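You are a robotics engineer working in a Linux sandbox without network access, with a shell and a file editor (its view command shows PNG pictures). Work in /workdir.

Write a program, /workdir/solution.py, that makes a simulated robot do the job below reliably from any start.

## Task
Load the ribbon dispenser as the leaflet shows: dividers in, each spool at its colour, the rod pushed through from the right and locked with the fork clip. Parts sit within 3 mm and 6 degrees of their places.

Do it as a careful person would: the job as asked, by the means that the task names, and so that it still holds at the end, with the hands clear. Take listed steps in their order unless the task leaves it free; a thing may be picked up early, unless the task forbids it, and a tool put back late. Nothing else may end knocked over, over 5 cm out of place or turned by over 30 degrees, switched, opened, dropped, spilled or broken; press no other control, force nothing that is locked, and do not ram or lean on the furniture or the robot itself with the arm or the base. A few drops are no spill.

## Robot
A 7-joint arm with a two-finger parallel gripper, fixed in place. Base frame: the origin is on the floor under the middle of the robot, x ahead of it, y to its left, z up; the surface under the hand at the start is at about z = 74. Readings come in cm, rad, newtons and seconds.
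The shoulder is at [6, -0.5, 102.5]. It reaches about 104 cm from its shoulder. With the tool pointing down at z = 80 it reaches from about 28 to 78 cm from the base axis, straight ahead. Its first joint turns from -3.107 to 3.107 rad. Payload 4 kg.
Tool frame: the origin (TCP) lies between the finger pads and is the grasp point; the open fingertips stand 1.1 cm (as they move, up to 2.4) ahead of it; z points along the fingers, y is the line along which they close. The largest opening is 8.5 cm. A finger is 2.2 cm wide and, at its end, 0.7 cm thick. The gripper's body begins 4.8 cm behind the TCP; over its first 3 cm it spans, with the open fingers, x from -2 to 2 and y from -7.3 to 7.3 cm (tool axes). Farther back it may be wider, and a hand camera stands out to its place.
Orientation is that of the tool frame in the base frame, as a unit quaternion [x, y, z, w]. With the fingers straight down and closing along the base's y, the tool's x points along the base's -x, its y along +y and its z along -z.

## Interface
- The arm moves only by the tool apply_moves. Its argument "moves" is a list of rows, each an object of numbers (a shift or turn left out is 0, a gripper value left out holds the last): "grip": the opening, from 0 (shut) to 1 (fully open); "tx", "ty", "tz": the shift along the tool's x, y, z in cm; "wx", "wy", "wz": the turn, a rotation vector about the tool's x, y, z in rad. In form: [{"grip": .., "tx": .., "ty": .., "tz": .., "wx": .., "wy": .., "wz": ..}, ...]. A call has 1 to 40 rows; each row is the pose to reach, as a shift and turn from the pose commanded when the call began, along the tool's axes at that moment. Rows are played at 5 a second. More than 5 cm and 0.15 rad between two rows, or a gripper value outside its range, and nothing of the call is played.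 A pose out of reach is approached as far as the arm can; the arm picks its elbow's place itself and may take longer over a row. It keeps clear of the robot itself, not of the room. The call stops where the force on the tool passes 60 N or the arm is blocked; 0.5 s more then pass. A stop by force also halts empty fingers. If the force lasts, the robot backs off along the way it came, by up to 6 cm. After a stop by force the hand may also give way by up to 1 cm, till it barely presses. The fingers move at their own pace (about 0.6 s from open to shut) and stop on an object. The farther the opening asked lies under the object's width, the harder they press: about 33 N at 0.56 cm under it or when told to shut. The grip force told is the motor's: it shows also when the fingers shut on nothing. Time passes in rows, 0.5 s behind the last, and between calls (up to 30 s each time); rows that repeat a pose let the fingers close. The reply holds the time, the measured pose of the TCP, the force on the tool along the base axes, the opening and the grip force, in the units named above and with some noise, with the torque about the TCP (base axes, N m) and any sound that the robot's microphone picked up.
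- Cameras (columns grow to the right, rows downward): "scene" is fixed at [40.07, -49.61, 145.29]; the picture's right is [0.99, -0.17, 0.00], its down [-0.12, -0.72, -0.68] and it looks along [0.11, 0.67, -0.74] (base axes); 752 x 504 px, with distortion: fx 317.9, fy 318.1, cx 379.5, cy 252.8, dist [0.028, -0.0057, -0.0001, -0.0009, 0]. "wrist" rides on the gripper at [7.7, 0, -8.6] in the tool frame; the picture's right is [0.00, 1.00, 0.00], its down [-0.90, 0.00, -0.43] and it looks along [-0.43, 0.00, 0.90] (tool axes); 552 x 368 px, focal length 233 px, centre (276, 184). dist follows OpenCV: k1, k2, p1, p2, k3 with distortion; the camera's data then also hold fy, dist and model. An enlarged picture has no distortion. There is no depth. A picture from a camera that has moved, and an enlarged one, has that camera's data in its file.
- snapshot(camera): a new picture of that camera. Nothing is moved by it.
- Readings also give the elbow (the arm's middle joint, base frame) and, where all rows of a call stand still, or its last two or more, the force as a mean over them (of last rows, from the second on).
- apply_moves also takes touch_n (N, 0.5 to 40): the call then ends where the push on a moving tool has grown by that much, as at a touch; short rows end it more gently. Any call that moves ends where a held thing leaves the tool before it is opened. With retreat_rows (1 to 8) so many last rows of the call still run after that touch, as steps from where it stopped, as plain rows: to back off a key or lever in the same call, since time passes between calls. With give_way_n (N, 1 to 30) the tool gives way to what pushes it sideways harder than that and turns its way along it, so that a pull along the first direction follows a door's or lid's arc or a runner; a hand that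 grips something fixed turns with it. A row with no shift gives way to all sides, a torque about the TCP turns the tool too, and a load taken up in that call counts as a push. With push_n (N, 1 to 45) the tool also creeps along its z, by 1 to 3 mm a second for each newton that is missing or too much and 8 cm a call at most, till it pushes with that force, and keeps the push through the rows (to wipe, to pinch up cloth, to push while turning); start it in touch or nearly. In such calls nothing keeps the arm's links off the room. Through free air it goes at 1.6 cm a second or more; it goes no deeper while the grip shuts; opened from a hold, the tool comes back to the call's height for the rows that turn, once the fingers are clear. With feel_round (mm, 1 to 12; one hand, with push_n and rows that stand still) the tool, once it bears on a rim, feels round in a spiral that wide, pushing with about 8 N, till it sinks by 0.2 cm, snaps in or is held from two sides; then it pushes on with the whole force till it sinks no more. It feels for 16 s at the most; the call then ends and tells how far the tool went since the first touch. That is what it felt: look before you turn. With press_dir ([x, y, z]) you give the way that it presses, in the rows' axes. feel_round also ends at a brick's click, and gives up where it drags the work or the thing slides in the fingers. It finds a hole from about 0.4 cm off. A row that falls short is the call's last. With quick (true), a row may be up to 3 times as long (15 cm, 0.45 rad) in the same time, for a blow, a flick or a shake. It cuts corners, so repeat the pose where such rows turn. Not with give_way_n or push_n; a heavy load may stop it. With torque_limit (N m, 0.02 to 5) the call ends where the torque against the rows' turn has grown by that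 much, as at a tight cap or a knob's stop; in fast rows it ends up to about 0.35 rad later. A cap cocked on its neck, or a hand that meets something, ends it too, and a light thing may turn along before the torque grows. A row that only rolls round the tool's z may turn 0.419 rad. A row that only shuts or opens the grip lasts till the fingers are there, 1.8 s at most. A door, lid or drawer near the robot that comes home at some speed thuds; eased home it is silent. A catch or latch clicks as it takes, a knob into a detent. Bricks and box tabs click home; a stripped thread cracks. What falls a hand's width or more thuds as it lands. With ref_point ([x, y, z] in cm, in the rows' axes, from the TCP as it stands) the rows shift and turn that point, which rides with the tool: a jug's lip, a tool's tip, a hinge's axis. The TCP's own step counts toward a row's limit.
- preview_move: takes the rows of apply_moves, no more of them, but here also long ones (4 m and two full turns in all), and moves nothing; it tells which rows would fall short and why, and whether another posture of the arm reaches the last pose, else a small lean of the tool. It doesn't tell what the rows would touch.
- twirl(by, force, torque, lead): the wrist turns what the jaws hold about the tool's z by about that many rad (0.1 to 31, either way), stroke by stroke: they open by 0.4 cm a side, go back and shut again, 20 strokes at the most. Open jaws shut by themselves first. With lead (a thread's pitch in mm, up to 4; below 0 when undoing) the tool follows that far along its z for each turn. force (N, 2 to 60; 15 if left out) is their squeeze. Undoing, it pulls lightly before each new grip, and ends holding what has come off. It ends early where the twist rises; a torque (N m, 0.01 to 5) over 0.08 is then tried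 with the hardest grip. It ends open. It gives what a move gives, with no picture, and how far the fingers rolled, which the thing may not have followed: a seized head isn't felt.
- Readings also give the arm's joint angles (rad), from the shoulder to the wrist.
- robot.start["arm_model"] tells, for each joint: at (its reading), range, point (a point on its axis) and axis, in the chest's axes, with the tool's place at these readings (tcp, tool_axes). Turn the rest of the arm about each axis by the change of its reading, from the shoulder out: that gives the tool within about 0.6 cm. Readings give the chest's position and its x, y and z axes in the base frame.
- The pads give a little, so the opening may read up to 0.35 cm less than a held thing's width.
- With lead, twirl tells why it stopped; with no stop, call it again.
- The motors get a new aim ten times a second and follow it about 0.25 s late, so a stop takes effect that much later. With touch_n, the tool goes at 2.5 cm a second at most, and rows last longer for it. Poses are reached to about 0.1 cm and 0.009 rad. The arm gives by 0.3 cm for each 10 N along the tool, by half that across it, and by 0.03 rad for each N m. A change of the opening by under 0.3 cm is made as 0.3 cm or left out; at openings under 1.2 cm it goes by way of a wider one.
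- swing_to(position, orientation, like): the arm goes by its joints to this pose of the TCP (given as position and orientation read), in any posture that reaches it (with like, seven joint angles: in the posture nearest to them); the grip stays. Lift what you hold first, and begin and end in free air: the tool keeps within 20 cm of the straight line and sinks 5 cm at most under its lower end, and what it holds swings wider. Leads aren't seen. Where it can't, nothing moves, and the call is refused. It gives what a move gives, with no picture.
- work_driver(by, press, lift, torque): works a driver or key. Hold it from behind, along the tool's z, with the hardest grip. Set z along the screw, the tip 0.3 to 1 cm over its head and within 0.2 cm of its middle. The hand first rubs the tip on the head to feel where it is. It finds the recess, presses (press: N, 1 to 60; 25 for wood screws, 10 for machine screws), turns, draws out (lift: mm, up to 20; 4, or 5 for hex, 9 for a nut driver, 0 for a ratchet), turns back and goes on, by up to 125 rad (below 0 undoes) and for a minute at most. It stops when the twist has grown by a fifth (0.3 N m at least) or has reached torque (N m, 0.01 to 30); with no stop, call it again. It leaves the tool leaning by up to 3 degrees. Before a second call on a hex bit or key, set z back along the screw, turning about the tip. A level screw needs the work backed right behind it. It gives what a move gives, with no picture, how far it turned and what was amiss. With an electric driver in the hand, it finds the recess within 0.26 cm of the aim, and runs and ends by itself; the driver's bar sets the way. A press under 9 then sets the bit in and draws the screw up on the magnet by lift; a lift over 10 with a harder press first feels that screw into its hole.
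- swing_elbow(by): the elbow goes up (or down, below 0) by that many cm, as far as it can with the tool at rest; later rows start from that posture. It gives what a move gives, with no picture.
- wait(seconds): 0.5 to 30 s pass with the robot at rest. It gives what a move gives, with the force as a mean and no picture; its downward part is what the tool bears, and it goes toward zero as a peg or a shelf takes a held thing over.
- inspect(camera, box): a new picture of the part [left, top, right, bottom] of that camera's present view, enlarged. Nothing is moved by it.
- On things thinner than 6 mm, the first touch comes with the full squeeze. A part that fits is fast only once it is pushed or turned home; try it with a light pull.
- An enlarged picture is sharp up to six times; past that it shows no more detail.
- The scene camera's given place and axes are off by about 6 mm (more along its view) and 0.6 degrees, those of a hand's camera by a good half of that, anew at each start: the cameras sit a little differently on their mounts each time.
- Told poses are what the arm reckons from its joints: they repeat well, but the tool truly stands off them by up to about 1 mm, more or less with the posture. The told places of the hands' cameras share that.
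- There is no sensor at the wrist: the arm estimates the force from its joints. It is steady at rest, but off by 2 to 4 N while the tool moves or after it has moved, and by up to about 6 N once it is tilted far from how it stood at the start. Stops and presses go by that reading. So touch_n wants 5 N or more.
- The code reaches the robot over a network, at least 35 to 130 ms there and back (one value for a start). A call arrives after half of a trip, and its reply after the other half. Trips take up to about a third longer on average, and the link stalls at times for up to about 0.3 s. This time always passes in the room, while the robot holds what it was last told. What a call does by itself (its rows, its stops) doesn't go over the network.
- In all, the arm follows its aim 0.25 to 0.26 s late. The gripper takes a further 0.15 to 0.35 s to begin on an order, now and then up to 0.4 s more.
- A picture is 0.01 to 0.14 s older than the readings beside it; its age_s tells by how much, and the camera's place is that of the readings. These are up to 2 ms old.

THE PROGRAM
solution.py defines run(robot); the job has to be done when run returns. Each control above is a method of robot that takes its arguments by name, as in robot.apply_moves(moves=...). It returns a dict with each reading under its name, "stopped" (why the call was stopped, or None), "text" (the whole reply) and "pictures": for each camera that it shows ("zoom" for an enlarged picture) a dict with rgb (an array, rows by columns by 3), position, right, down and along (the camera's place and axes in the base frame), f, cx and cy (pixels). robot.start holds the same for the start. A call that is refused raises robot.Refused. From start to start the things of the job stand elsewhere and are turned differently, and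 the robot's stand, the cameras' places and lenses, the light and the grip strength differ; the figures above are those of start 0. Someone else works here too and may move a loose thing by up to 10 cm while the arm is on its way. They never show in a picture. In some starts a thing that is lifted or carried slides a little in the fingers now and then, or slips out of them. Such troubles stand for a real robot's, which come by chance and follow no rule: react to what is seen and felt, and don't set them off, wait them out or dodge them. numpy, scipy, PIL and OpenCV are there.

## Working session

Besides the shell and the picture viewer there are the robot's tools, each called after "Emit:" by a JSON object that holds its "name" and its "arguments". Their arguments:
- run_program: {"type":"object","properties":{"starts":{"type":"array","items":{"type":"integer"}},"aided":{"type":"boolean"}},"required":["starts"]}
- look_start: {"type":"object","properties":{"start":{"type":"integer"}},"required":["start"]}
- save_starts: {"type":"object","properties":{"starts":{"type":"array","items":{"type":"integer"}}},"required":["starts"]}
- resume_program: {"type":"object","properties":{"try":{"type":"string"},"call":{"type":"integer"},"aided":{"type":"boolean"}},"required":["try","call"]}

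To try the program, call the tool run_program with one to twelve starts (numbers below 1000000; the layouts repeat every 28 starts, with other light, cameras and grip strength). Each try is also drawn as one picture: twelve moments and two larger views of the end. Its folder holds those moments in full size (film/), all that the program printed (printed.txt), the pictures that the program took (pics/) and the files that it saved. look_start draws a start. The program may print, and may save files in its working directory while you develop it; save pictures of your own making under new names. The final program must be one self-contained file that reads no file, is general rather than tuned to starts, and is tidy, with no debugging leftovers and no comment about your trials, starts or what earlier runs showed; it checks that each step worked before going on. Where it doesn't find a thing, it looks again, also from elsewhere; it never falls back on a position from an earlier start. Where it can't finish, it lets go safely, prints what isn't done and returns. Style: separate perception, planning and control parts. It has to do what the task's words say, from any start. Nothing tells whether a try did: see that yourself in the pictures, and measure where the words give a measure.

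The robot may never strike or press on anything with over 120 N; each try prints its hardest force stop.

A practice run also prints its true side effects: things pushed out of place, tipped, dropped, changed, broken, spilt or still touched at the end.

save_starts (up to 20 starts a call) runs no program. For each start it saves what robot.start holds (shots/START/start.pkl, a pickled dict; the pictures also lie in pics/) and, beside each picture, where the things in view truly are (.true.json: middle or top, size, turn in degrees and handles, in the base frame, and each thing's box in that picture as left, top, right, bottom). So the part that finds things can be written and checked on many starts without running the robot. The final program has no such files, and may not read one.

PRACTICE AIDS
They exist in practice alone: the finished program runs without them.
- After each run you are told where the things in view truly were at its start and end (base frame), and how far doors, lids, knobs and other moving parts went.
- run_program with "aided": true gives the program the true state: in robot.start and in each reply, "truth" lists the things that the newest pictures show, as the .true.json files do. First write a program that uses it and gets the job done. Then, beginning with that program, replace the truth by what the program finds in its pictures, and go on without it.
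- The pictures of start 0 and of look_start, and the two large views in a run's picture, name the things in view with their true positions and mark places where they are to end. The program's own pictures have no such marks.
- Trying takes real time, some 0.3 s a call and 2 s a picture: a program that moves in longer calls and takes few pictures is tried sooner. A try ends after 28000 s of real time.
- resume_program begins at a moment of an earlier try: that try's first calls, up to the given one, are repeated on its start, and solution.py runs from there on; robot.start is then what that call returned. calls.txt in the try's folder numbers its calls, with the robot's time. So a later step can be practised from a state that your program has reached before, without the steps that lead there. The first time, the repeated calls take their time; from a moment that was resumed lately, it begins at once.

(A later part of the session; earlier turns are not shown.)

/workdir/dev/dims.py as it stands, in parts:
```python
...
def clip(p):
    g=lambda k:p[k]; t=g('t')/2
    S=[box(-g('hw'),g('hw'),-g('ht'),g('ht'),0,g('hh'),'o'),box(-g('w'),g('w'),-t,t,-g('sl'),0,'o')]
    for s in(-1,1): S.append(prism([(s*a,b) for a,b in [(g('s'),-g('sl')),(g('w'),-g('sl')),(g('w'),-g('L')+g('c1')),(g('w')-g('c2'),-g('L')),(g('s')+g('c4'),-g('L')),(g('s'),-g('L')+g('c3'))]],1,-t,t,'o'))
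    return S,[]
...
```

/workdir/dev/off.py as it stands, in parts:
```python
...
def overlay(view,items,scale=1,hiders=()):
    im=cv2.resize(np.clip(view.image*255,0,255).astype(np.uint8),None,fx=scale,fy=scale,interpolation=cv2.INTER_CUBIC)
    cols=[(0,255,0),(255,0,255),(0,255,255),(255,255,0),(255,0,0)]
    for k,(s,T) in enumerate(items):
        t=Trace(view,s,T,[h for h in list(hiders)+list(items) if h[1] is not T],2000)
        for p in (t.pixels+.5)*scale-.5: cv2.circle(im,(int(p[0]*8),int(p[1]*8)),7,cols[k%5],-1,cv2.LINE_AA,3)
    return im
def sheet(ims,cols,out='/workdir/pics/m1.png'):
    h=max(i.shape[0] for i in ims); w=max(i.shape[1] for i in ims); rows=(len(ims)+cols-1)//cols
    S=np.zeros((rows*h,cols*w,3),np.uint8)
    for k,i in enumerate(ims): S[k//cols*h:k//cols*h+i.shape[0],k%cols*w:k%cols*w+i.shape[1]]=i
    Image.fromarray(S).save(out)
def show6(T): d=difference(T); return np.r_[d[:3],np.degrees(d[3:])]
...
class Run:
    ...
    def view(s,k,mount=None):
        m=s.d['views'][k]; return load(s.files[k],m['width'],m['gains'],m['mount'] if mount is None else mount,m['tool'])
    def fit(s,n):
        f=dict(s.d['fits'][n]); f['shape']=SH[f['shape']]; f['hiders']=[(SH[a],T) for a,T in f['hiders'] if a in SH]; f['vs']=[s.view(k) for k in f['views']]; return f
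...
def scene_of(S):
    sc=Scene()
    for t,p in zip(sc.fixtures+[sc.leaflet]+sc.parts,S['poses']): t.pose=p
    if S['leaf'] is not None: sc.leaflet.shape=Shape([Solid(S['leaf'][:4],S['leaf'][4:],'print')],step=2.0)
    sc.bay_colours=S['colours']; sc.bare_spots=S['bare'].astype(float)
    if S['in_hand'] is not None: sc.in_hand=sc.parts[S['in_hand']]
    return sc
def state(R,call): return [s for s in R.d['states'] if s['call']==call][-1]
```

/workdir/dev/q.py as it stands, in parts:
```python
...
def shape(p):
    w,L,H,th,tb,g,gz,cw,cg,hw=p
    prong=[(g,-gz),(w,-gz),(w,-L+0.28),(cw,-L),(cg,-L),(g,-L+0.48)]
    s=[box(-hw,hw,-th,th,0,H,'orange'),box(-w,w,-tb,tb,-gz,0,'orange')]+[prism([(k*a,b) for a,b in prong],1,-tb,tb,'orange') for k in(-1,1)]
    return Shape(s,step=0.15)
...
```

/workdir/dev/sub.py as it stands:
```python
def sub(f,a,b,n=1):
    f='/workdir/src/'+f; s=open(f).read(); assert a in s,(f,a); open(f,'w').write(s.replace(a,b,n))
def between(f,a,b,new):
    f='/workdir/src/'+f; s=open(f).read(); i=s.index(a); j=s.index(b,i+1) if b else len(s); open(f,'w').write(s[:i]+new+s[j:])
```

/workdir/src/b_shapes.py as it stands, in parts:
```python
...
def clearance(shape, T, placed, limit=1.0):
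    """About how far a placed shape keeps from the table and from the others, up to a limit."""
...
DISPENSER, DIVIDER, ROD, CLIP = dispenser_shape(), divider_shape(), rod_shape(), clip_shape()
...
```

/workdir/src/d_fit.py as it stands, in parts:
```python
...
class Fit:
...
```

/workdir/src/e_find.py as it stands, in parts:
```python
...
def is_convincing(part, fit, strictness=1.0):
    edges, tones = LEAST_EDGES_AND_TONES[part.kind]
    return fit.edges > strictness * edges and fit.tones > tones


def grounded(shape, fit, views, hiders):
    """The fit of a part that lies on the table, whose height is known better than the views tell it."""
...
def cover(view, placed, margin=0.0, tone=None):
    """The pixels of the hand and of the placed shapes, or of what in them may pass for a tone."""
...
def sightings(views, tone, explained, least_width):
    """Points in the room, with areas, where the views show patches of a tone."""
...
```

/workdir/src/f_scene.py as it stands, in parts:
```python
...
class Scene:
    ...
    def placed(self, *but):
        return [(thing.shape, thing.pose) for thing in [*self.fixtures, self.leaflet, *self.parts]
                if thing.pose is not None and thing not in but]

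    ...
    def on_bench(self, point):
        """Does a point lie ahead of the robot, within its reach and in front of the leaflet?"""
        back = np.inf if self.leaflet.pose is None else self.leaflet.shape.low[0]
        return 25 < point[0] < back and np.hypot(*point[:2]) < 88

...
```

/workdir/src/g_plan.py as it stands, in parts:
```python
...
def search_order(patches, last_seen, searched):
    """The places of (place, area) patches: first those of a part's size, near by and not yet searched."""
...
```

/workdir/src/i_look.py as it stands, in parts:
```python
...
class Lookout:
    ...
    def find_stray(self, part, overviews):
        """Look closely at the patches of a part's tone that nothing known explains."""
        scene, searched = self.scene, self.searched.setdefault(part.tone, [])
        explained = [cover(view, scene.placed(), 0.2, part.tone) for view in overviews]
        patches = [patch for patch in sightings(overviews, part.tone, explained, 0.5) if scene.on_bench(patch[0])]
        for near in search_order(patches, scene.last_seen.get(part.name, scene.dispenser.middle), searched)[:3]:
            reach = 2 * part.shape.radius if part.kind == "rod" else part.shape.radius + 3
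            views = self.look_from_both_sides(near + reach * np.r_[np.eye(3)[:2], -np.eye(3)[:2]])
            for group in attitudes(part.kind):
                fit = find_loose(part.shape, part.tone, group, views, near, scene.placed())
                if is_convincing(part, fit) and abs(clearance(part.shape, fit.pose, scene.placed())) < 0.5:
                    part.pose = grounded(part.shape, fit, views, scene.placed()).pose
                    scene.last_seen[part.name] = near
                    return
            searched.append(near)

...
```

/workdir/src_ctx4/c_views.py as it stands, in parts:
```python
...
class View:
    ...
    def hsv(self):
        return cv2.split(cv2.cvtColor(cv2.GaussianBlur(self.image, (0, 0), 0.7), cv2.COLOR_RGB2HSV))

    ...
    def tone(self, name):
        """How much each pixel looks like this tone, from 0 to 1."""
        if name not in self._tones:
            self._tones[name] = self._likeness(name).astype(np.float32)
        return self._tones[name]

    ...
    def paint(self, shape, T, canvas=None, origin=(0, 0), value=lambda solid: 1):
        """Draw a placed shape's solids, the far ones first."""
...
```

```bash
cd /workdir && cat dev/off.py && cat dev/shim.py && cat mk.py && grep -n "clip" runs/022_start37/log.txt | head -60
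```

```text
"""offline helpers"""
import glob,json,sys,time,pickle,os
sys.path.insert(0,'/workdir')
exec(''.join(open(f).read() for f in sorted(glob.glob('/workdir/src/*.py'))))
from PIL import Image
np.set_printoptions(precision=2,suppress=True,linewidth=160)
def load(png,width=8.5,gains=None,mount=CAMERA_MOUNT,tool=None):
    j=json.load(open(png[:-4]+'.json')); rgb=np.array(Image.open(png).convert('RGB'))
    cam=pose(Rotation.from_matrix(np.c_[j['right'],j['down'],j['along']]).as_matrix(),j['position'])
    if gains is None: gains=wood_gains(rgb)
    v=View((rgb*gains/255).astype(np.float32),j['f'],(j['cx']-.5,j['cy']-.5),cam@inv(CAMERA_MOUNT) if tool is None else tool,width,mount); v.gains=gains
    return v
def overlay(view,items,scale=1,hiders=()):
    im=cv2.resize(np.clip(view.image*255,0,255).astype(np.uint8),None,fx=scale,fy=scale,interpolation=cv2.INTER_CUBIC)
    cols=[(0,255,0),(255,0,255),(0,255,255),(255,255,0),(255,0,0)]
    for k,(s,T) in enumerate(items):
        t=Trace(view,s,T,[h for h in list(hiders)+list(items) if h[1] is not T],2000)
        for p in (t.pixels+.5)*scale-.5: cv2.circle(im,(int(p[0]*8),int(p[1]*8)),7,cols[k%5],-1,cv2.LINE_AA,3)
    return im
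def sheet(ims,cols,out='/workdir/pics/m1.png'):
    h=max(i.shape[0] for i in ims); w=max(i.shape[1] for i in ims); rows=(len(ims)+cols-1)//cols
    S=np.zeros((rows*h,cols*w,3),np.uint8)
    for k,i in enumerate(ims): S[k//cols*h:k//cols*h+i.shape[0],k%cols*w:k%cols*w+i.shape[1]]=i
    Image.fromarray(S).save(out)
def show6(T): d=difference(T); return np.r_[d[:3],np.degrees(d[3:])]
def tone_picture(v):
    pal=dict(wood=(120,90,40),white=(255,255,255),grey=(110,130,150),black=(0,0,0),red=(255,0,0),orange=(255,140,0),yellow=(255,255,0),green=(0,200,0),blue=(0,0,255),pink=(255,130,220))
    L=np.stack([v.tone(t)*(1.05 if t=='black' else 1) for t in pal]+[np.full(v.image.shape[:2],0.4)]); return np.array(list(pal.values())+[(0,255,255)],np.uint8)[L.argmax(0)]
SH=dict(dispenser=DISPENSER,divider=DIVIDER,rod=ROD,clip=CLIP,rack=RACK,spool_rest=SPOOL_REST,rod_rest=ROD_REST,**SPOOLS)
class Run:
    def __init__(s,name):
        s.dir=glob.glob(f'/workdir/runs/{name}*')[0]; s.d=pickle.load(open(s.dir+'/dev.pkl','rb'))
        s.files=[f for f in sorted(glob.glob(s.dir+'/pics/*.png'),key=lambda f:int(os.path.basename(f).split('_')[0])) if not os.path.basename(f).startswith('000_')]
        s.files=s.files[-len(s.d['views']):] if len(s.files)>len(s.d['views']) else s.files
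    def view(s,k,mount=None):
        m=s.d['views'][k]; return load(s.files[k],m['width'],m['gains'],m['mount'] if mount is None else mount,m['tool'])
    def fit(s,n):
        f=dict(s.d['fits'][n]); f['shape']=SH[f['shape']]; f['hiders']=[(SH[a],T) for a,T in f['hiders'] if a in SH]; f['vs']=[s.view(k) for k in f['views']]; return f
    def show(s,n,scale=1,both=False):
        f=s.fit(n); return [overlay(v,[(f['shape'],f['pose'])]+([(f['shape'],f['T'])] if both else []),scale,f['hiders']) for v in f['vs']]
    def refit(s,n,slack=None):
        f=s.fit(n); return fit_shape(f['shape'],f['T'],f['vs'],f['slack'] if slack is None else slack,f['hiders'],f['frame'])
def scene_of(S):
    sc=Scene()
    for t,p in zip(sc.fixtures+[sc.leaflet]+sc.parts,S['poses']): t.pose=p
    if S['leaf'] is not None: sc.leaflet.shape=Shape([Solid(S['leaf'][:4],S['leaf'][4:],'print')],step=2.0)
    sc.bay_colours=S['colours']; sc.bare_spots=S['bare'].astype(float)
    if S['in_hand'] is not None: sc.in_hand=sc.parts[S['in_hand']]
    return sc
def state(R,call): return [s for s in R.d['states'] if s['call']==call][-1]


# ---------------- dev shim (not part of the solution) ----------------
import pickle as _pk, time as _tm, traceback as _tb
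_LOG=open('log.txt','w'); _VIEWS=[]; _STATE=[]; _L=[None]; _N=[0]
def _log(*a): print(*a,file=_LOG,flush=True)
def _s6(T):
    if T is None: return 'None'
    d=difference(T); return '[%.2f %.2f %.2f | %.1f %.1f %.1f]'%(*d[:3],*np.degrees(d[3:]))
def _name(shape):
    for k,v in list(globals().items())+list(SPOOLS.items()):
        if v is shape and k[0]!='_': return k.lower()
    return '?'
_ov=Camera._view
def _view(self,p):
    v=_ov(self,p); v.k=len(_VIEWS); _VIEWS.append(dict(tool=v.tool,width=v.width,mount=self.mount,gains=self.gains,call=_N[0])); return v
Camera._view=_view
_of=fit_shape; _FITS=[]
def fit_shape(shape,T,views,slack,hiders=(),frame=None):
    f=_of(shape,T,views,slack,hiders,frame); import sys; who=sys._getframe(1).f_code.co_name
    if who=='<listcomp>': who=sys._getframe(2).f_code.co_name
    ks=[getattr(v,'k',-1) for v in views]
    _FITS.append(dict(who=who,shape=_name(shape),T=T,views=ks,slack=slack,hiders=[(_name(s),U) for s,U in hiders],frame=frame,pose=f.pose,q=(f.edges,f.tones,f.seen)))
    if who not in('find_fixture','find_loose','find_seated','grounded'):
        F=T@shift(*shape.middle) if frame is None else frame
        _log('   fit#%d'%(len(_FITS)-1),who,_name(shape),ks,'d',_s6(inv(F)@f.pose@inv(T)@F),'e%.2f t%.2f s%.2f'%(f.edges,f.tones,f.seen))
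    return f
def _wrapfit(n):
    o=globals()[n]
    def w(*a,**k):
        f=o(*a,**k)
        if f.pose is not None: _log('  ',n,getattr(a[0],'name',None) or _name(a[0]),'#%d'%(len(_FITS)-1),_s6(f.pose),'e%.2f t%.2f s%.2f'%(f.edges,f.tones,f.seen))
        return f
    globals()[n]=w
for _n in('find_fixture','find_loose','find_seated'): _wrapfit(_n)
def _snap(tag):
    L=_L[0]; sc=L.scene
    _STATE.append(dict(tag=tag,call=_N[0],poses=[t.pose for t in sc.fixtures+[sc.leaflet]+sc.parts],leaf=None if sc.leaflet.shape is None else sc.leaflet.shape.corners,
        colours=sc.bay_colours,in_hand=None if sc.in_hand is None else sc.parts.index(sc.in_hand),bare=sc.bare_spots.astype(np.int8),mount=L.camera.mount,gains=L.camera.gains,aim=L.arm.aim,
        grasp=None if L.grasp is None else dict(L.grasp.__dict__)))
def _wrap(cls,n,show=lambda *a:'',snap=False):
    o=getattr(cls,n)
    def w(self,*a,**k):
        if snap: _snap(n)
        _log('%s @%d t%.0f'%(n,_N[0],_L[0].arm.reading['time']),show(*a))
        try: return o(self,*a,**k)
        except Setback as e:
            if not hasattr(e,'told'): e.told=1; _log('SETBACK @%d'%_N[0],e)
            raise
    setattr(cls,n,w)
_wrap(Lookout,'take_stock'); _wrap(Lookout,'review'); _wrap(Loader,'draw_rod_out'); _wrap(Loader,'finish',snap=True); _wrap(Loader,'press_clip',snap=True)
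_wrap(Loader,'pick',lambda p:p.name,True)
_opp=plan_part
def plan_part(sc,p):
    import sys; t=_tm.process_time(); pl=_opp(sc,p)
    if sys._getframe(1).f_code.co_name=='pick':
        _snap('plan')
        if pl: _log('   plan w%.1f o%.1f c%.1f tool %s lean %.0f final %s cpu %.1f'%(pl.grasp.width,pl.grasp.opening,pl.grasp.cost,_s6(pl.pick@inv(HAND_DOWN))[:18],angle_between(pl.pick[:3,2],-EZ),pl.target.is_final,_tm.process_time()-t))
    return pl
_onp=next_part
def next_part(sc):
    try: return _onp(sc)
    except Setback as e: _snap('next'); _log('SETBACK @%d'%_N[0],e); raise
_wrap(Loader,'put',lambda p:p.name,True); _wrap(Loader,'let_go',lambda p,t:'lean %.0f left %s'%(angle_between(_L[0].arm.pose[:3,2],-EZ),_s6(inv(t.pose)@_L[0].arm.pose@inv(_L[0].grasp.tool))))
_og=Arm.glide
def _glide(self,*p,**k):
    r=_og(self,*p,**k)
    if r!='done': _log('   glide @%d'%_N[0],r,'off',np.round((self.pose-p[-1])[:3,3],2),'F',self.reading['force'],'' if r=='touch' else self.reading['text'][-260:].replace('\n',' '))
    return r
Arm.glide=_glide
class _R:
    def __init__(s,r): s._r=r; s.start=r.start; s.Refused=r.Refused
    def __getattr__(s,n):
        f=getattr(s._r,n)
        def w(**k):
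            _N[0]+=1; o=f(**k)
            for l in o['text'].split('\n'):
                if any(x in l for x in('sound','heard','click','thud')): _log('   SOUND @%d'%_N[0],l[:100])
            if n=='swing_to': _log('   swing @%d'%_N[0])
            return o
        return w
_oi=Loader.__init__
def _init(self,robot):
    _oi(self,robot); _L[0]=self
    if globals().get('_RESUME'): _restore(self,_pk.loads(bytes.fromhex(_RESUME)),robot)
Loader.__init__=_init
def _restore(L,S,robot):
    sc=L.scene; A=lambda v:None if v is None else np.array(v)
    for t,p in zip(sc.fixtures+[sc.leaflet]+sc.parts,S['poses']): t.pose=A(p)
    if S['leaf'] is not None: sc.leaflet.shape=Shape([Solid(S['leaf'][:4],S['leaf'][4:],'print')],step=2.0)
    sc.bay_colours=S['colours']; sc.bare_spots=np.frombuffer(S['bare'],np.int8).reshape(-1,3).astype(float); L.camera.mount=A(S['mount']); L.camera.gains=A(S['gains']); L.arm.aim=A(S['aim'])
    _N[0]=S['call']; L.camera.snapshot()
    if S['in_hand'] is not None:
        sc.in_hand=sc.parts[S['in_hand']]; g=dict(S['grasp']); g['tool']=A(g['tool']); L.hold(inv(g['tool']),Grasp(**g))
    L.in_doubt=False
    while L.to_review and sc.are_home(L.to_review[0]): L.to_review.pop(0)
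_orun=run
def run(robot):
    import builtins,collections
    said=collections.Counter(); globals()['print']=lambda *a,**k: builtins.print(*a,**k) if k else said.update([' '.join(map(str,a)).replace('Looking again: the ','')])
    try: _orun(_R(robot))
    except Exception: builtins.print(_tb.format_exc()[-700:]); _log(_tb.format_exc())
    finally:
        builtins.print(' | '.join(k+('x%d'%n if n>1 else '') for k,n in said.items()))
        _log('cpu %.0f calls %d pics %d'%(_tm.process_time(),_N[0],len(_VIEWS)))
        _pk.dump(dict(views=_VIEWS,fits=_FITS,states=_STATE),open('dev.pkl','wb'))

MOST_STEPS=50
"""mk.py [final] | [extra files...] [resume=try:stateindex]"""
import sys,glob,pickle,numpy as np
s=''.join(open(f).read() for f in sorted(glob.glob('/workdir/src/*.py')))
a=sys.argv[1:]
if a!=['final']:
    s+=open('/workdir/dev/shim.py').read()
    for x in a:
        if x.startswith('resume='):
            t,c=x[7:].split(':'); S=[k for k in pickle.load(open(f'/workdir/runs/{t}/dev.pkl','rb'))['states'] if k['call']==int(c)][-1]
            def plain(v): return v.tolist() if isinstance(v,(np.ndarray,np.generic)) else [plain(u) for u in v] if isinstance(v,list) else {k:plain(u) for k,u in v.items()} if isinstance(v,dict) else v
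            S['bare']=S['bare'].tobytes(); s+='\n_RESUME=%r\n'%pickle.dumps(plain(S),3).hex()
        else: s+='\n'+open(x).read()
open('/workdir/solution.py','w').write(s)
compile(s,'solution.py','exec')
25:   find_loose clip #69 [67.32 15.89 74.11 | 87.5 -1.8 2.4] e0.59 t0.99 s1.00
26:   find_loose clip #76 [67.32 15.85 74.23 | 85.6 -2.4 3.0] e0.60 t0.99 s1.00
181:pick @241 t366 clip
182:   fit#182 measure clip [84, 85] d [0.02 -0.37 -0.03 | 2.1 0.2 0.2] e0.64 t1.00 s1.00
183:   fit#183 measure clip [85] d [-0.02 0.06 -0.00 | -0.0 0.0 0.0] e0.72 t1.00 s1.00
185:   fit#185 measure clip [84, 85, 86] d [0.04 -0.03 -0.29 | -0.0 -0.0 0.0] e0.64 t0.99 s1.00
186:   fit#186 measure clip [86] d [0.02 0.10 0.00 | 0.0 -0.0 0.0] e0.69 t1.00 s1.00
201:   find_loose clip #218 [67.04 17.03 74.50 | 86.2 19.2 16.8] e0.14 t0.73 s1.00
202:   find_loose clip #225 [67.48 17.02 74.27 | 81.9 1.7 2.7] e0.51 t0.98 s1.00
203:   find_loose clip #232 [59.98 0.02 74.44 | 63.0 74.5 80.4] e0.32 t0.00 s0.00
204:   find_loose clip #239 [56.80 -3.70 77.00 | -113.4 -138.3 2.7] e0.11 t0.00 s0.99
205:   find_loose clip #246 [74.14 -48.51 77.05 | 93.3 -6.5 12.0] e0.05 t0.03 s1.00
206:   find_loose clip #253 [73.14 -47.19 75.30 | -88.3 -83.8 -51.7] e0.08 t0.07 s1.00
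207:SETBACK @284 the clip was not found
221:   find_loose clip #284 [67.43 17.02 74.24 | 84.2 -1.7 5.0] e0.59 t0.98 s1.00
222:   find_loose clip #291 [67.43 17.02 74.23 | 84.3 -1.4 4.7] e0.59 t0.98 s1.00
223:   find_loose clip #298 [54.61 -2.20 74.67 | 27.8 -102.3 -115.6] e0.03 t0.00 s0.73
224:   find_loose clip #305 [57.07 -4.79 78.53 | 10.1 16.4 -78.4] e0.16 t0.00 s0.98
225:   find_loose clip #312 [72.30 -47.96 80.10 | 80.0 -34.4 -35.4] e0.07 t0.03 s1.00
226:   find_loose clip #319 [73.93 -46.11 80.26 | -90.4 -79.4 -50.8] e0.11 t0.03 s1.00
227:SETBACK @317 the clip was not found
241:   find_loose clip #350 [67.43 17.01 74.23 | 84.6 0.8 2.2] e0.61 t0.98 s1.00
242:pick @342 t529 clip
243:   fit#352 measure clip [131, 132] d [-0.03 -0.28 -0.02 | 3.5 -0.7 0.8] e0.64 t1.00 s1.00
244:   fit#353 measure clip [132] d [0.03 0.03 -0.01 | 0.0 -0.0 -0.0] e0.68 t1.00 s1.00
246:   fit#355 measure clip [131, 132, 133] d [0.01 -0.02 -0.15 | -0.0 0.0 -0.2] e0.62 t0.99 s1.00
247:   fit#356 measure clip [133] d [0.01 0.01 -0.05 | -0.0 0.0 -0.0] e0.71 t0.99 s1.00
248:   fit#358 measure_held clip [134] d [-0.05 -0.02 0.18 | 0.1 -1.3 0.9] e0.59 t0.99 s1.00
249:put @353 t547 clip
250:   fit#359 measure_held clip [135, 136] d [-0.00 -0.01 0.04 | 0.4 -0.3 0.7] e0.80 t0.99 s0.79
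255:   fit#362 measure clip [137] d [0.03 -0.05 -0.06 | -0.0 -0.0 0.3] e0.49 t0.95 s0.78
256:   fit#363 measure clip [137] d [-0.03 -0.11 -0.05 | 0.0 -0.0 0.0] e0.54 t0.96 s0.78
```

```bash
cd /workdir && cat > /tmp/a.py <<'E'
exec(open('/workdir/dev/off.py').read())
R=Run('022_start37')
for n in (69,76,225,284,291,350):
    f=R.fit(n); fit=Fit(f['pose'],*f['q'])
    g=grounded(CLIP,fit,f['vs'],f['hiders'])
    print(n,f['views'],show6(fit.pose),'e%.2f'%fit.edges,'cl %.2f'%clearance(CLIP,fit.pose,f['hiders']),'->',show6(g.pose),'e%.2f t%.2f'%(g.edges,g.tones),'cl %.2f'%clearance(CLIP,g.pose,f['hiders']))
f=R.fit(291); fit=Fit(f['pose'],*f['q']); g=grounded(CLIP,fit,f['vs'],f['hiders'])
sheet([overlay(v,[(CLIP,fit.pose),(CLIP,g.pose)]) for v in f['vs']],2)
E
python3 /tmp/a.py; grep -i clip runs/022_start37/*.txt | grep -v "log.txt" | head
```

```text
69 [11, 12] [67.32 15.89 74.11 87.54 -1.76  2.37] e0.59 cl -0.53 -> [67.26 15.97 74.65 87.53 -1.89  2.23] e0.46 t0.97 cl 0.00
76 [11, 12] [67.3  15.89 74.44 79.09 -3.66  4.12] e0.57 cl -0.76 -> [67.26 15.98 75.21 79.12 -3.3   4.56] e0.35 t0.96 cl 0.01
225 [97, 98] [67.49 17.05 74.46 76.99  2.02  2.14] e0.50 cl -0.81 -> [67.5  17.29 75.27 77.    1.53  1.53] e0.32 t0.96 cl 0.00
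284 [113, 114] [67.43 17.02 74.24 84.23 -1.67  5.04] e0.59 cl -0.54 -> [67.36 17.15 74.78 84.22 -1.81  4.89] e0.45 t0.97 cl 0.00
291 [113, 114] [67.43 17.02 74.23 84.4  -2.25  5.65] e0.59 cl -0.55 -> [67.37 17.15 74.78 84.4  -2.26  5.63] e0.45 t0.97 cl 0.00
350 [129, 130] [67.43 17.01 74.23 84.42  0.57  2.42] e0.61 cl -0.46 -> [67.48 17.15 74.69 84.42  1.29  3.22] e0.48 t0.99 cl 0.00
runs/022_start37/printed.txt:part slipped out of the fingers. | clip was not found.x2 | The dispenser is loaded and locked.
```

View /workdir/pics/m1.png

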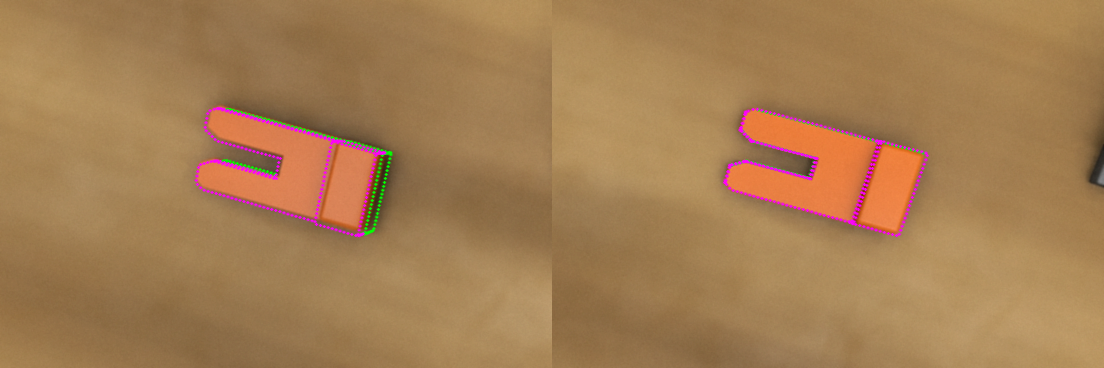

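```bash
cd /workdir && sed -n 1,40p runs/022_start37/log.txt | cut -c1-150; for r in runs/02[12]_*; do echo $r $(grep -m2 "find_loose clip" $r/log.txt | cut -c20-70); done
```

```text
take_stock @1 t1 
   swing @2
   find_fixture dispenser #3 [61.40 -7.80 74.05 | 0.0 0.0 12.0] e0.72 t0.82 s1.00
   find_fixture rack #7 [73.57 -2.33 74.04 | 0.0 0.0 -0.1] e0.62 t0.94 s0.76
   find_fixture spool_rest #11 [46.21 4.97 74.01 | 0.0 0.0 16.3] e0.48 t0.52 s0.81
   find_fixture rod_rest #15 [54.03 -29.29 74.02 | 0.0 0.0 152.5] e0.59 t0.90 s1.00
   fit#16 calibrate dispenser [2, 3, 4] d [-0.00 0.14 -0.05 | 0.0 0.0 -0.1] e0.58 t0.75 s1.00
   fit#17 calibrate dispenser [2, 3, 4] d [-0.00 -0.14 -0.05 | 0.0 0.0 -0.0] e0.51 t0.73 s1.00
   fit#18 look_over rack [5, 6] d [0.04 0.24 -0.08 | 0.0 0.0 -0.4] e0.44 t0.87 s1.00
   find_seated divider #22 [73.36 -11.22 74.43 | -0.9 0.4 -0.5] e0.60 t0.96 s0.84
   find_seated divider #26 [73.64 2.44 74.53 | 0.4 0.2 -0.4] e0.54 t0.97 s0.89
   find_seated divider #30 [73.43 -6.61 74.54 | -0.6 0.1 -0.0] e0.52 t0.99 s0.86
   find_seated divider #34 [73.51 -2.09 74.54 | -0.0 -0.4 0.2] e0.48 t0.98 s0.86
   fit#35 look_over rack [5, 6] d [0.00 0.00 -0.05 | 0.0 0.0 -0.0] e0.47 t0.97 s0.80
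   fit#36 look_over spool_rest [7, 8] d [-0.06 0.27 0.01 | 0.0 0.0 -0.1] e0.36 t0.50 s1.00
   find_seated red spool #40 [47.53 0.08 77.07 | 1.7 0.2 16.4] e0.70 t0.91 s1.00
   find_seated yellow spool #44 [43.12 15.60 76.98 | -0.4 -0.1 15.7] e0.63 t0.89 s1.00
   find_seated green spool #48 [49.04 -5.18 77.01 | -0.0 -0.0 15.8] e0.65 t0.92 s1.00
   find_seated blue spool #52 [44.63 10.38 77.02 | -0.8 -0.1 16.4] e0.71 t0.84 s1.00
   find_seated pink spool #56 [46.09 5.21 77.06 | -0.0 -0.0 16.5] e0.66 t0.89 s1.00
   fit#57 look_over spool_rest [7, 8] d [0.00 -0.00 0.01 | 0.0 0.0 0.0] e0.44 t0.95 s0.35
   fit#58 look_over rod_rest [9, 10] d [0.13 -0.32 0.00 | 0.0 0.0 -0.9] e0.31 t0.81 s1.00
   find_seated rod #61 [49.75 -37.15 76.41 | -0.1 0.0 -27.9] e0.50 t0.85 s0.51
   fit#62 look_over rod_rest [9, 10] d [0.00 -0.03 -0.01 | 0.0 0.0 -0.1] e0.31 t0.88 s0.67
   find_loose clip #69 [67.32 15.89 74.11 | 87.5 -1.8 2.4] e0.59 t0.99 s1.00
   find_loose clip #76 [67.32 15.85 74.23 | 85.6 -2.4 3.0] e0.60 t0.99 s1.00
pick @27 t51 divider
   fit#78 measure divider [13, 14] d [0.10 0.10 0.17 | 0.8 -0.5 0.5] e0.53 t0.97 s0.87
   fit#79 measure divider [14] d [-0.01 -0.02 -0.05 | 0.0 -0.0 -0.0] e0.72 t0.96 s0.85
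   plan w0.4 o1.7 c0.0 tool [73.48 -11.07 80.0 lean 0 final True cpu 0.0
   fit#80 measure divider [13, 14, 15] d [-0.00 -0.00 -0.00 | 0.0 0.0 0.0] e0.48 t0.95 s0.89
   fit#81 measure divider [15] d [0.09 -0.01 -0.07 | 0.0 -0.0 0.0] e0.46 t0.94 s1.00
   fit#82 measure_held divider [16] d [0.09 -0.01 0.10 | 0.4 0.2 0.2] e0.70 t0.99 s1.00
put @37 t68 divider
   fit#83 measure_held divider [17, 18] d [-0.07 -0.01 0.08 | -0.9 0.0 -0.3] e0.68 t0.95 s1.00
   fit#84 measure_fixture dispenser [17, 18] d [-0.04 0.02 -0.00 | -0.0 0.0 0.0] e0.60 t0.64 s0.88
   glide @43 touch off [-0.05 -0.05  0.71] F [0.5, -0.7, 0.8] 
let_go @43 t76 lean 1 left [0.02 0.02 -0.10 | -0.2 0.1 0.0]
   fit#85 measure_fixture dispenser [19] d [-0.06 -0.01 -0.02 | 0.0 0.0 -0.1] e0.57 t0.78 s0.75
   fit#86 measure divider [19] d [-0.02 -0.00 -0.07 | -0.2 -0.8 -0.3] e0.65 t0.96 s0.95
runs/021_start30 #69 [71.25 13.35 74.53 | 67.0 65.8 70.8] e0.57 t0.9
runs/021_start46 #67 [56.19 43.13 74.30 | 31.0 104.4 112.9] e0.47 t0
runs/021_start50 #69 [61.45 3.85 74.43 | 53.1 -82.1 -89.2] e0.57 t0. #178 [61.47 3.86 74.42 | 53.5 -82.6 -89.4] e0.59 t0
runs/021_start55 #69 [73.15 14.23 74.75 | 81.8 14.5 18.2] e0.63 t0.9
runs/022_start31 #152 [65.88 18.12 74.69 | 58.5 -73.5 -82.6] e0.51 t #239 [65.88 18.11 74.67 | 58.3 -73.5 -82.4] e0.51 t
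runs/022_start32 #69 [64.88 0.60 74.67 | 23.4 -107.5 -118.7] e0.67 t #143 [64.92 0.54 74.58 | 23.7 -107.8 -118.6] e0.68
runs/022_start37 #69 [67.32 15.89 74.11 | 87.5 -1.8 2.4] e0.59 t0.99 #76 [67.32 15.85 74.23 | 85.6 -2.4 3.0] e0.60 t0.99
runs/022_start45 #69 [61.89 33.14 74.45 | 83.5 -23.5 -24.8] e0.58 t0 #150 [61.86 33.18 74.47 | 83.6 -23.4 -24.8] e0.58 t
runs/022_start49 #69 [62.66 9.74 74.59 | 52.3 -84.8 -92.0] e0.57 t0.
runs/022_start51 #68 [64.47 34.82 74.54 | 77.3 47.6 48.9] e0.56 t0.9 #161 [64.48 34.81 74.40 | 76.9 46.3 50.0] e0.67 t0.
runs/022_start52 #69 [65.87 17.19 74.57 | 63.4 71.2 76.0] e0.58 t0.9
runs/022_start53 #69 [68.68 34.49 74.63 | 87.3 -8.3 -10.4] e0.47 t0.
```

```bash
cd /workdir && python3 - <<'E'
exec(open('dev/sub.py').read())
sub('i_look.py',"if is_convincing(part, fit) and abs(clearance(part.shape, fit.pose, scene.placed())) < 0.5:","if is_convincing(part, fit) and -0.9 < clearance(part.shape, fit.pose, scene.placed()) < 0.5:")
E
python3 mk.py; sed -n 26,75p runs/022_start51/log.txt | cut -c1-140
```

```text
pick @27 t52 divider
   fit#70 measure divider [13, 14] d [0.02 0.02 -0.02 | 0.0 -0.2 0.1] e0.64 t0.99 s0.86
   fit#71 measure divider [14] d [-0.01 -0.01 -0.02 | -0.0 0.0 -0.0] e0.77 t1.00 s0.85
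   plan w0.4 o1.7 c0.2 tool [73.46 17.96 79.92 lean 8 final True cpu 0.0
   fit#72 measure divider [13, 14, 15] d [0.00 0.00 -0.00 | 0.0 0.0 -0.1] e0.56 t0.99 s0.88
   fit#73 measure divider [15] d [0.02 0.02 0.03 | -0.0 0.0 0.0] e0.49 t1.00 s1.00
   fit#74 measure_held divider [16] d [0.06 0.02 0.08 | 0.3 0.1 -0.0] e0.59 t1.00 s0.93
put @37 t65 divider
SETBACK @38 the part slipped out of the fingers
take_stock @39 t68 
   find_fixture dispenser #78 [62.98 16.42 73.96 | 0.0 0.0 4.9] e0.70 t0.79 s1.00
   find_fixture rack #82 [73.62 17.95 73.99 | 0.0 0.0 -0.4] e0.63 t0.92 s0.75
   find_fixture spool_rest #86 [46.73 27.74 73.99 | 0.0 0.0 153.8] e0.65 t0.51 s0.83
   find_fixture rod_rest #90 [47.55 2.31 74.00 | 0.0 0.0 11.6] e0.66 t0.94 s0.75
   fit#91 look_over dispenser [19, 20] d [0.00 0.02 0.00 | 0.0 0.0 0.1] e0.78 t0.83 s1.00
   fit#92 look_over dispenser [19, 20] d [0.00 0.00 -0.03 | 0.0 0.0 0.0] e0.78 t0.83 s1.00
   fit#93 look_over rack [21, 22] d [0.03 0.03 -0.04 | 0.0 0.0 0.1] e0.60 t0.90 s1.00
   find_seated divider #97 [73.62 13.47 74.59 | -0.4 -0.0 -0.0] e0.73 t0.99 s0.87
   find_seated divider #101 [73.60 8.95 74.52 | -0.2 0.1 0.1] e0.68 t0.97 s0.85
   find_seated divider #105 [73.65 22.48 74.61 | 0.4 0.3 -0.3] e0.67 t0.97 s0.89
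   find_seated divider #109 [72.78 18.07 74.38 | -6.0 -4.6 0.4] e0.16 t0.71 s0.88
   fit#110 look_over rack [21, 22] d [0.00 -0.01 -0.05 | 0.0 0.0 0.0] e0.63 t0.97 s0.83
   find_seated divider #114 [72.84 18.07 74.38 | -6.1 -5.5 0.6] e0.17 t0.71 s0.88
   fit#115 look_over spool_rest [23, 24] d [-0.02 0.08 -0.14 | 0.0 0.0 -0.1] e0.47 t0.51 s0.94
   find_seated red spool #119 [44.29 22.79 76.93 | 0.2 1.0 154.0] e0.77 t0.85 s1.00
   find_seated yellow spool #123 [51.53 37.35 76.91 | 0.1 0.5 153.7] e0.72 t0.89 s1.00
   find_seated green spool #126 [41.89 17.95 76.89 | -0.1 -0.3 153.3] e0.70 t0.88 s0.67
   find_seated blue spool #130 [49.15 32.48 77.01 | -0.1 -0.4 153.6] e0.80 t0.80 s1.00
   find_seated pink spool #134 [46.71 27.65 77.04 | 0.1 0.5 154.1] e0.67 t0.79 s1.00
   fit#135 look_over spool_rest [23, 24] d [0.00 0.01 -0.14 | 0.0 0.0 0.0] e0.70 t0.93 s0.41
   fit#136 look_over rod_rest [25, 26] d [0.02 -0.02 -0.04 | 0.0 0.0 -0.2] e0.50 t0.87 s1.00
   find_seated rod #139 [49.08 -5.54 76.44 | 0.0 -0.0 11.3] e0.61 t0.91 s0.88
   fit#140 look_over rod_rest [25, 26] d [-0.00 0.00 -0.04 | 0.0 0.0 -0.0] e0.53 t0.98 s0.70
   find_loose divider #147 [70.42 9.21 77.52 | 69.1 63.3 75.5] e0.17 t0.52 s0.92
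   find_loose divider #154 [73.60 8.96 74.56 | -0.1 0.2 0.0] e0.70 t0.99 s0.87
   find_loose clip #161 [64.48 34.81 74.40 | 76.9 46.3 50.0] e0.67 t0.99 s1.00
pick @67 t111 divider
   fit#163 measure divider [31, 32] d [0.05 -0.04 -0.02 | 0.5 0.1 -0.1] e0.68 t0.98 s0.88
   fit#164 measure divider [32] d [0.01 0.00 -0.01 | 0.0 -0.0 0.0] e0.74 t0.96 s0.86
   plan w0.4 o1.7 c0.0 tool [73.67 13.44 79.98 lean 0 final True cpu 0.0
   fit#165 measure divider [31, 32, 33] d [-0.00 0.00 -0.00 | 0.0 -0.0 -0.1] e0.61 t0.97 s0.89
   fit#166 measure divider [33] d [-0.00 0.01 0.01 | 0.0 -0.0 0.0] e0.50 t0.95 s1.00
   fit#167 measure_held divider [34] d [0.01 0.01 0.05 | 0.6 0.0 0.2] e0.58 t1.00 s0.94
put @77 t123 divider
   fit#168 measure_held divider [35, 36] d [-0.06 -0.00 0.10 | 0.0 0.1 -0.1] e0.68 t0.96 s0.94
   fit#169 measure_fixture dispenser [35, 36] d [-0.03 -0.03 -0.03 | 0.0 0.0 -0.0] e0.66 t0.64 s0.88
   glide @83 touch off [ 0.04 -0.02  0.79] F [0.4, 0.7, -0.8] 
let_go @83 t131 lean 1 left [-0.04 -0.03 -0.03 | -0.1 -0.3 -0.3]
   fit#170 measure_fixture dispenser [37] d [0.00 0.03 -0.04 | 0.0 0.0 0.1] e0.75 t0.59 s0.59
   fit#171 measure divider [37] d [-0.10 0.03 0.16 | 0.1 -0.9 0.0] e0.53 t0.99 s0.97
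```

```bash
cd /workdir && cat > /tmp/a.py <<'E'
exec(open('/workdir/dev/off.py').read())
R=Run('022_start51')
sc=scene_of(state(R,67))
for d in sc.dividers: print(None if d.pose is None else show6(d.pose))
sc.dividers[0].pose=None
ov=[R.view(17),R.view(18)]
expl=[cover(v,sc.placed(),0.2,'black') for v in ov]
patches=[p for p in sightings(ov,'black',expl,0.5) if sc.on_bench(p[0])]
print([(p[0].round(1),round(p[1],1)) for p in patches])
print(search_order(patches,np.array([70,18,85.]),[]))
ims=[]
for v,e in zip(ov,expl):
    im=(np.clip(v.image,0,1)*255).astype(np.uint8).copy(); m=(v.tone('black')>0.5)&~e; im[m]=(255,0,255); im[e]=im[e]//2+np.array([0,60,0],np.uint8); ims.append(im)
ims+=[(np.clip(R.view(k).image,0,1)*255).astype(np.uint8) for k in (21,22)]
sheet(ims,2)
E
python3 /tmp/a.py
```

```text
[73.62 13.47 74.59 -0.35 -0.02 -0.04]
[73.6   8.95 74.52 -0.18  0.07  0.06]
[73.65 22.48 74.61  0.38  0.28 -0.26]
[73.6   8.96 74.56 -0.06  0.17  0.  ]
[(array([ 61.8, -57.2,  74.5]), np.float64(213.1)), (array([71. , 18.3, 74.8]), np.float64(69.7)), (array([49.1, 24.6, 82.6]), np.float64(60.9)), (array([ 61.1, -47.7,  74.5]), np.float64(40.6)), (array([72.2, 21.8, 74.3]), np.float64(28.4)), (array([ 71. , -33.5,  74.9]), np.float64(14.6)), (array([73.6, 13.4, 75.4]), np.float64(11.2)), (array([46.3,  7.7, 75.1]), np.float64(8.8)), (array([ 71.6, -29.3,  74.9]), np.float64(5.3)), (array([ 74.8, -29.8,  75.3]), np.float64(4.4)), (array([48.8, -4.1, 74.5]), np.float64(3.2)), (array([65. , 24.6, 74.5]), np.float64(1.7)), (array([73. , 10.4, 79.4]), np.float64(1.2)), (array([59.7, 17. , 74.5]), np.float64(0.7)), (array([60.5, 22.7, 76.2]), np.float64(0.5)), (array([ 65.1, -40.6,  76.3]), np.float64(0.3)), (array([69.2, 25.9, 76.3]), np.float64(0.2)), (array([ 64.5, -35.3,  74.5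]), np.float64(0.1))]
[array([73.63, 13.43, 75.41]), array([72.16, 21.8 , 74.35]), array([71.01, 18.29, 74.76]), array([65.02, 24.64, 74.49]), array([46.28,  7.69, 75.11]), array([73.02, 10.43, 79.43]), array([59.71, 17.02, 74.49]), array([60.47, 22.66, 76.21]), array([48.83, -4.13, 74.49]), array([49.12, 24.59, 82.61]), array([69.18, 25.88, 76.34]), array([ 71.62, -29.26,  74.87]), array([ 74.77, -29.8 ,  75.27]), array([ 70.97, -33.49,  74.87]), array([ 61.06, -47.68,  74.49]), array([ 65.09, -40.59,  76.31]), array([ 64.48, -35.26,  74.49]), array([ 61.81, -57.15,  74.49])]
```

View /workdir/pics/m1.png

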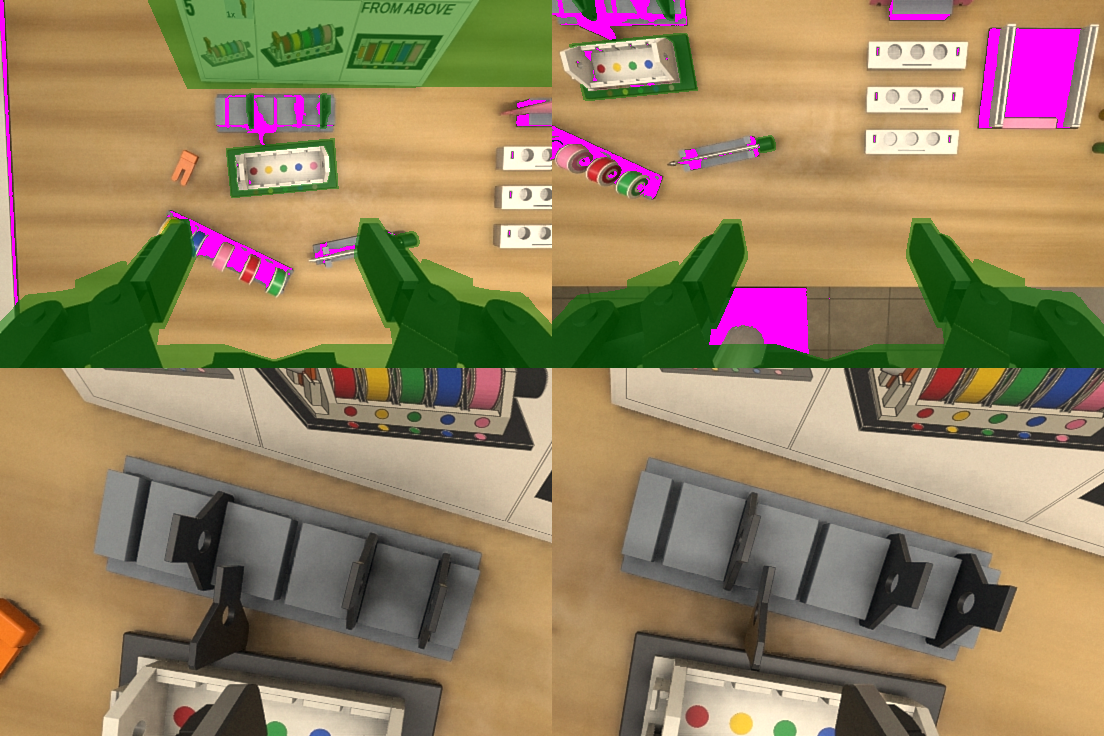

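```bash
cd /workdir && cat > /tmp/a.py <<'E'
exec(open('/workdir/dev/off.py').read())
for d in sorted(glob.glob('runs/02[012]_*')+glob.glob('runs/01[789]_*')):
    try:
        R=Run(os.path.basename(d)); S=R.d['states'][0]
        if S['call']>40 or len(R.d['views'])<10: continue
    except Exception as e: continue
    sc=scene_of(S); out=os.path.basename(d)
    for k in (0,1,5):
        v=R.view(k); hand=v.paint(*v.hand)>0
        def mask(things):
            m=np.zeros(v.image.shape[:2],np.uint8)
            for t in things:
                if t.pose is not None: m|=v.paint(t.shape,t.pose)
            return m
        dv=(cv2.erode(mask(sc.dividers),np.ones((3,3),np.uint8))>0)&~hand
        rest=(cv2.erode(mask([sc.rack,sc.spool_rest,sc.rod_rest]),np.ones((3,3),np.uint8))>0)&~(cv2.dilate(mask(sc.parts+[sc.dispenser]),np.ones((5,5),np.uint8))>0)&~hand
        val=v.hsv[2]
        out+=' | div '+(str(np.percentile(val[dv],[50,85]).round(2)) if dv.sum()>10 else '-')+' rest '+(str(np.percentile(val[rest],[5,20,50]).round(2)) if rest.sum()>10 else '-')
    print(out)
E
python3 /tmp/a.py
```

```text
018_start12 | div [0.26 0.33] rest [0.32 0.43 0.52] | div [0.19 0.36] rest [0.28 0.38 0.5 ] | div [0.28 0.38] rest [0.3  0.41 0.52]
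018_start18 | div [0.21 0.42] rest [0.36 0.43 0.51] | div [0.26 0.39] rest [0.3  0.42 0.53] | div [0.22 0.45] rest [0.21 0.31 0.44]
018_start27 | div [0.2 0.3] rest [0.3  0.41 0.47] | div - rest [0.23 0.31 0.38] | div [0.21 0.29] rest [0.22 0.3  0.42]
018_start33 | div [0.21 0.34] rest [0.28 0.41 0.48] | div [0.25 0.44] rest [0.28 0.38 0.54] | div [0.21 0.47] rest [0.25 0.39 0.51]
021_start30 | div [0.23 0.34] rest [0.3  0.42 0.47] | div - rest [0.26 0.32 0.37] | div [0.16 0.32] rest [0.29 0.36 0.42]
021_start46 | div [0.2  0.35] rest [0.36 0.44 0.51] | div [0.32 0.41] rest [0.24 0.36 0.45] | div [0.17 0.3 ] rest [0.26 0.34 0.42]
021_start50 | div [0.37 0.46] rest [0.26 0.34 0.47] | div [0.16 0.42] rest [0.24 0.31 0.48] | div [0.15 0.29] rest [0.27 0.33 0.39]
021_start55 | div [0.21 0.36] rest [0.33 0.43 0.49] | div - rest [0.27 0.36 0.44] | div [0.14 0.3 ] rest [0.25 0.32 0.39]
022_start32 | div [0.36 0.44] rest [0.28 0.4  0.47] | div [0.2  0.41] rest [0.26 0.31 0.44] | div [0.17 0.3 ] rest [0.29 0.35 0.41]
022_start37 | div [0.25 0.34] rest [0.28 0.42 0.48] | div [0.25 0.4 ] rest [0.27 0.33 0.43] | div [0.15 0.31] rest [0.27 0.34 0.39]
022_start45 | div [0.2  0.34] rest [0.33 0.43 0.49] | div [0.23 0.27] rest [0.27 0.4  0.49] | div [0.17 0.32] rest [0.26 0.36 0.44]
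022_start49 | div [0.26 0.41] rest [0.26 0.36 0.49] | div [0.28 0.49] rest [0.24 0.35 0.53] | div [0.17 0.35] rest [0.32 0.4  0.47]
022_start51 | div [0.18 0.39] rest [0.24 0.35 0.47] | div [0.2  0.26] rest [0.22 0.31 0.45] | div [0.13 0.26] rest [0.21 0.3  0.37]
022_start52 | div [0.22 0.32] rest [0.27 0.4  0.47] | div [0.27 0.46] rest [0.26 0.33 0.47] | div [0.16 0.33] rest [0.32 0.41 0.46]
022_start53 | div [0.19 0.34] rest [0.28 0.41 0.5 ] | div [0.24 0.3 ] rest [0.26 0.41 0.5 ] | div [0.17 0.32] rest [0.27 0.36 0.43]
```

```bash
cd /workdir && grep -n "SETBACK" runs/0{18,19,20,21,22}_*/log.txt | cut -c1-130 | grep -v "not found" | head -50
```

```text
runs/018_start18/log.txt:183:SETBACK @299 the rod is not where it should be
runs/018_start18/log.txt:483:SETBACK @784 the rod is not where it should be
runs/018_start27/log.txt:183:SETBACK @299 the rod is not where it should be
runs/018_start27/log.txt:207:SETBACK @344 the rod is not where it should be
runs/018_start27/log.txt:285:SETBACK @487 the clip is not where it should be
runs/018_start27/log.txt:305:SETBACK @521 the fingers met something over the clip
runs/018_start27/log.txt:325:SETBACK @555 the fingers met something over the clip
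runs/018_start33/log.txt:30:SETBACK @34 the divider is not where it should be
runs/018_start33/log.txt:92:SETBACK @122 the divider is not in its seat
runs/018_start33/log.txt:131:SETBACK @174 the divider is not where it should be
runs/018_start33/log.txt:157:SETBACK @207 the divider is not where it should be
runs/018_start33/log.txt:244:SETBACK @346 the blue spool is not where it should be
runs/018_start33/log.txt:278:SETBACK @400 the pink spool is not where it should be
runs/018_start33/log.txt:311:SETBACK @454 the rod is not where it should be
runs/018_start33/log.txt:343:SETBACK @511 the clip is not where it should be
runs/018_start33/log.txt:363:SETBACK @547 the fingers missed the clip
runs/021_start50/log.txt:52:SETBACK @67 the divider is not in its seat
runs/021_start50/log.txt:248:SETBACK @316 the rod is not where it should be
runs/021_start50/log.txt:270:SETBACK @353 the rod is not where it should be
runs/021_start50/log.txt:292:SETBACK @390 the rod is not where it should be
runs/021_start50/log.txt:314:SETBACK @427 the rod is not where it should be
runs/021_start50/log.txt:336:SETBACK @464 the rod is not where it should be
runs/021_start50/log.txt:358:SETBACK @501 the rod is not where it should be
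runs/021_start50/log.txt:380:SETBACK @538 the rod is not where it should be
runs/021_start50/log.txt:402:SETBACK @575 the rod is not where it should be
runs/021_start50/log.txt:424:SETBACK @612 the rod is not where it should be
runs/022_start31/log.txt:70:SETBACK @134 the part slipped out of the fingers
runs/022_start32/log.txt:43:SETBACK @49 the divider is not in its seat
runs/022_start32/log.txt:102:SETBACK @121 the divider cannot be reached
runs/022_start32/log.txt:238:SETBACK @300 the dispenser is not where it was
runs/022_start32/log.txt:246:SETBACK @308 the dispenser is not where it was
runs/022_start32/log.txt:257:SETBACK @320 the dispenser is not where it was
runs/022_start32/log.txt:271:SETBACK @336 the dispenser is not where it was
runs/022_start32/log.txt:274:SETBACK @339 the part slipped out of the fingers
runs/022_start32/log.txt:294:SETBACK @368 the dispenser is not where it was
runs/022_start32/log.txt:302:SETBACK @377 the dispenser is not where it was
runs/022_start32/log.txt:316:SETBACK @396 the dispenser is not where it was
runs/022_start32/log.txt:339:SETBACK @430 the dispenser is not where it was
runs/022_start37/log.txt:187:SETBACK @251 the part slipped out of the fingers
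runs/022_start45/log.txt:47:SETBACK @57 the part slipped out of the fingers
runs/022_start51/log.txt:34:SETBACK @38 the part slipped out of the fingers
runs/022_start51/log.txt:98:SETBACK @118 the part slipped out of the fingersgrep: runs/019_*/log.txt: No such file or directory
grep: runs/020_*/log.txt: No such file or directory
```

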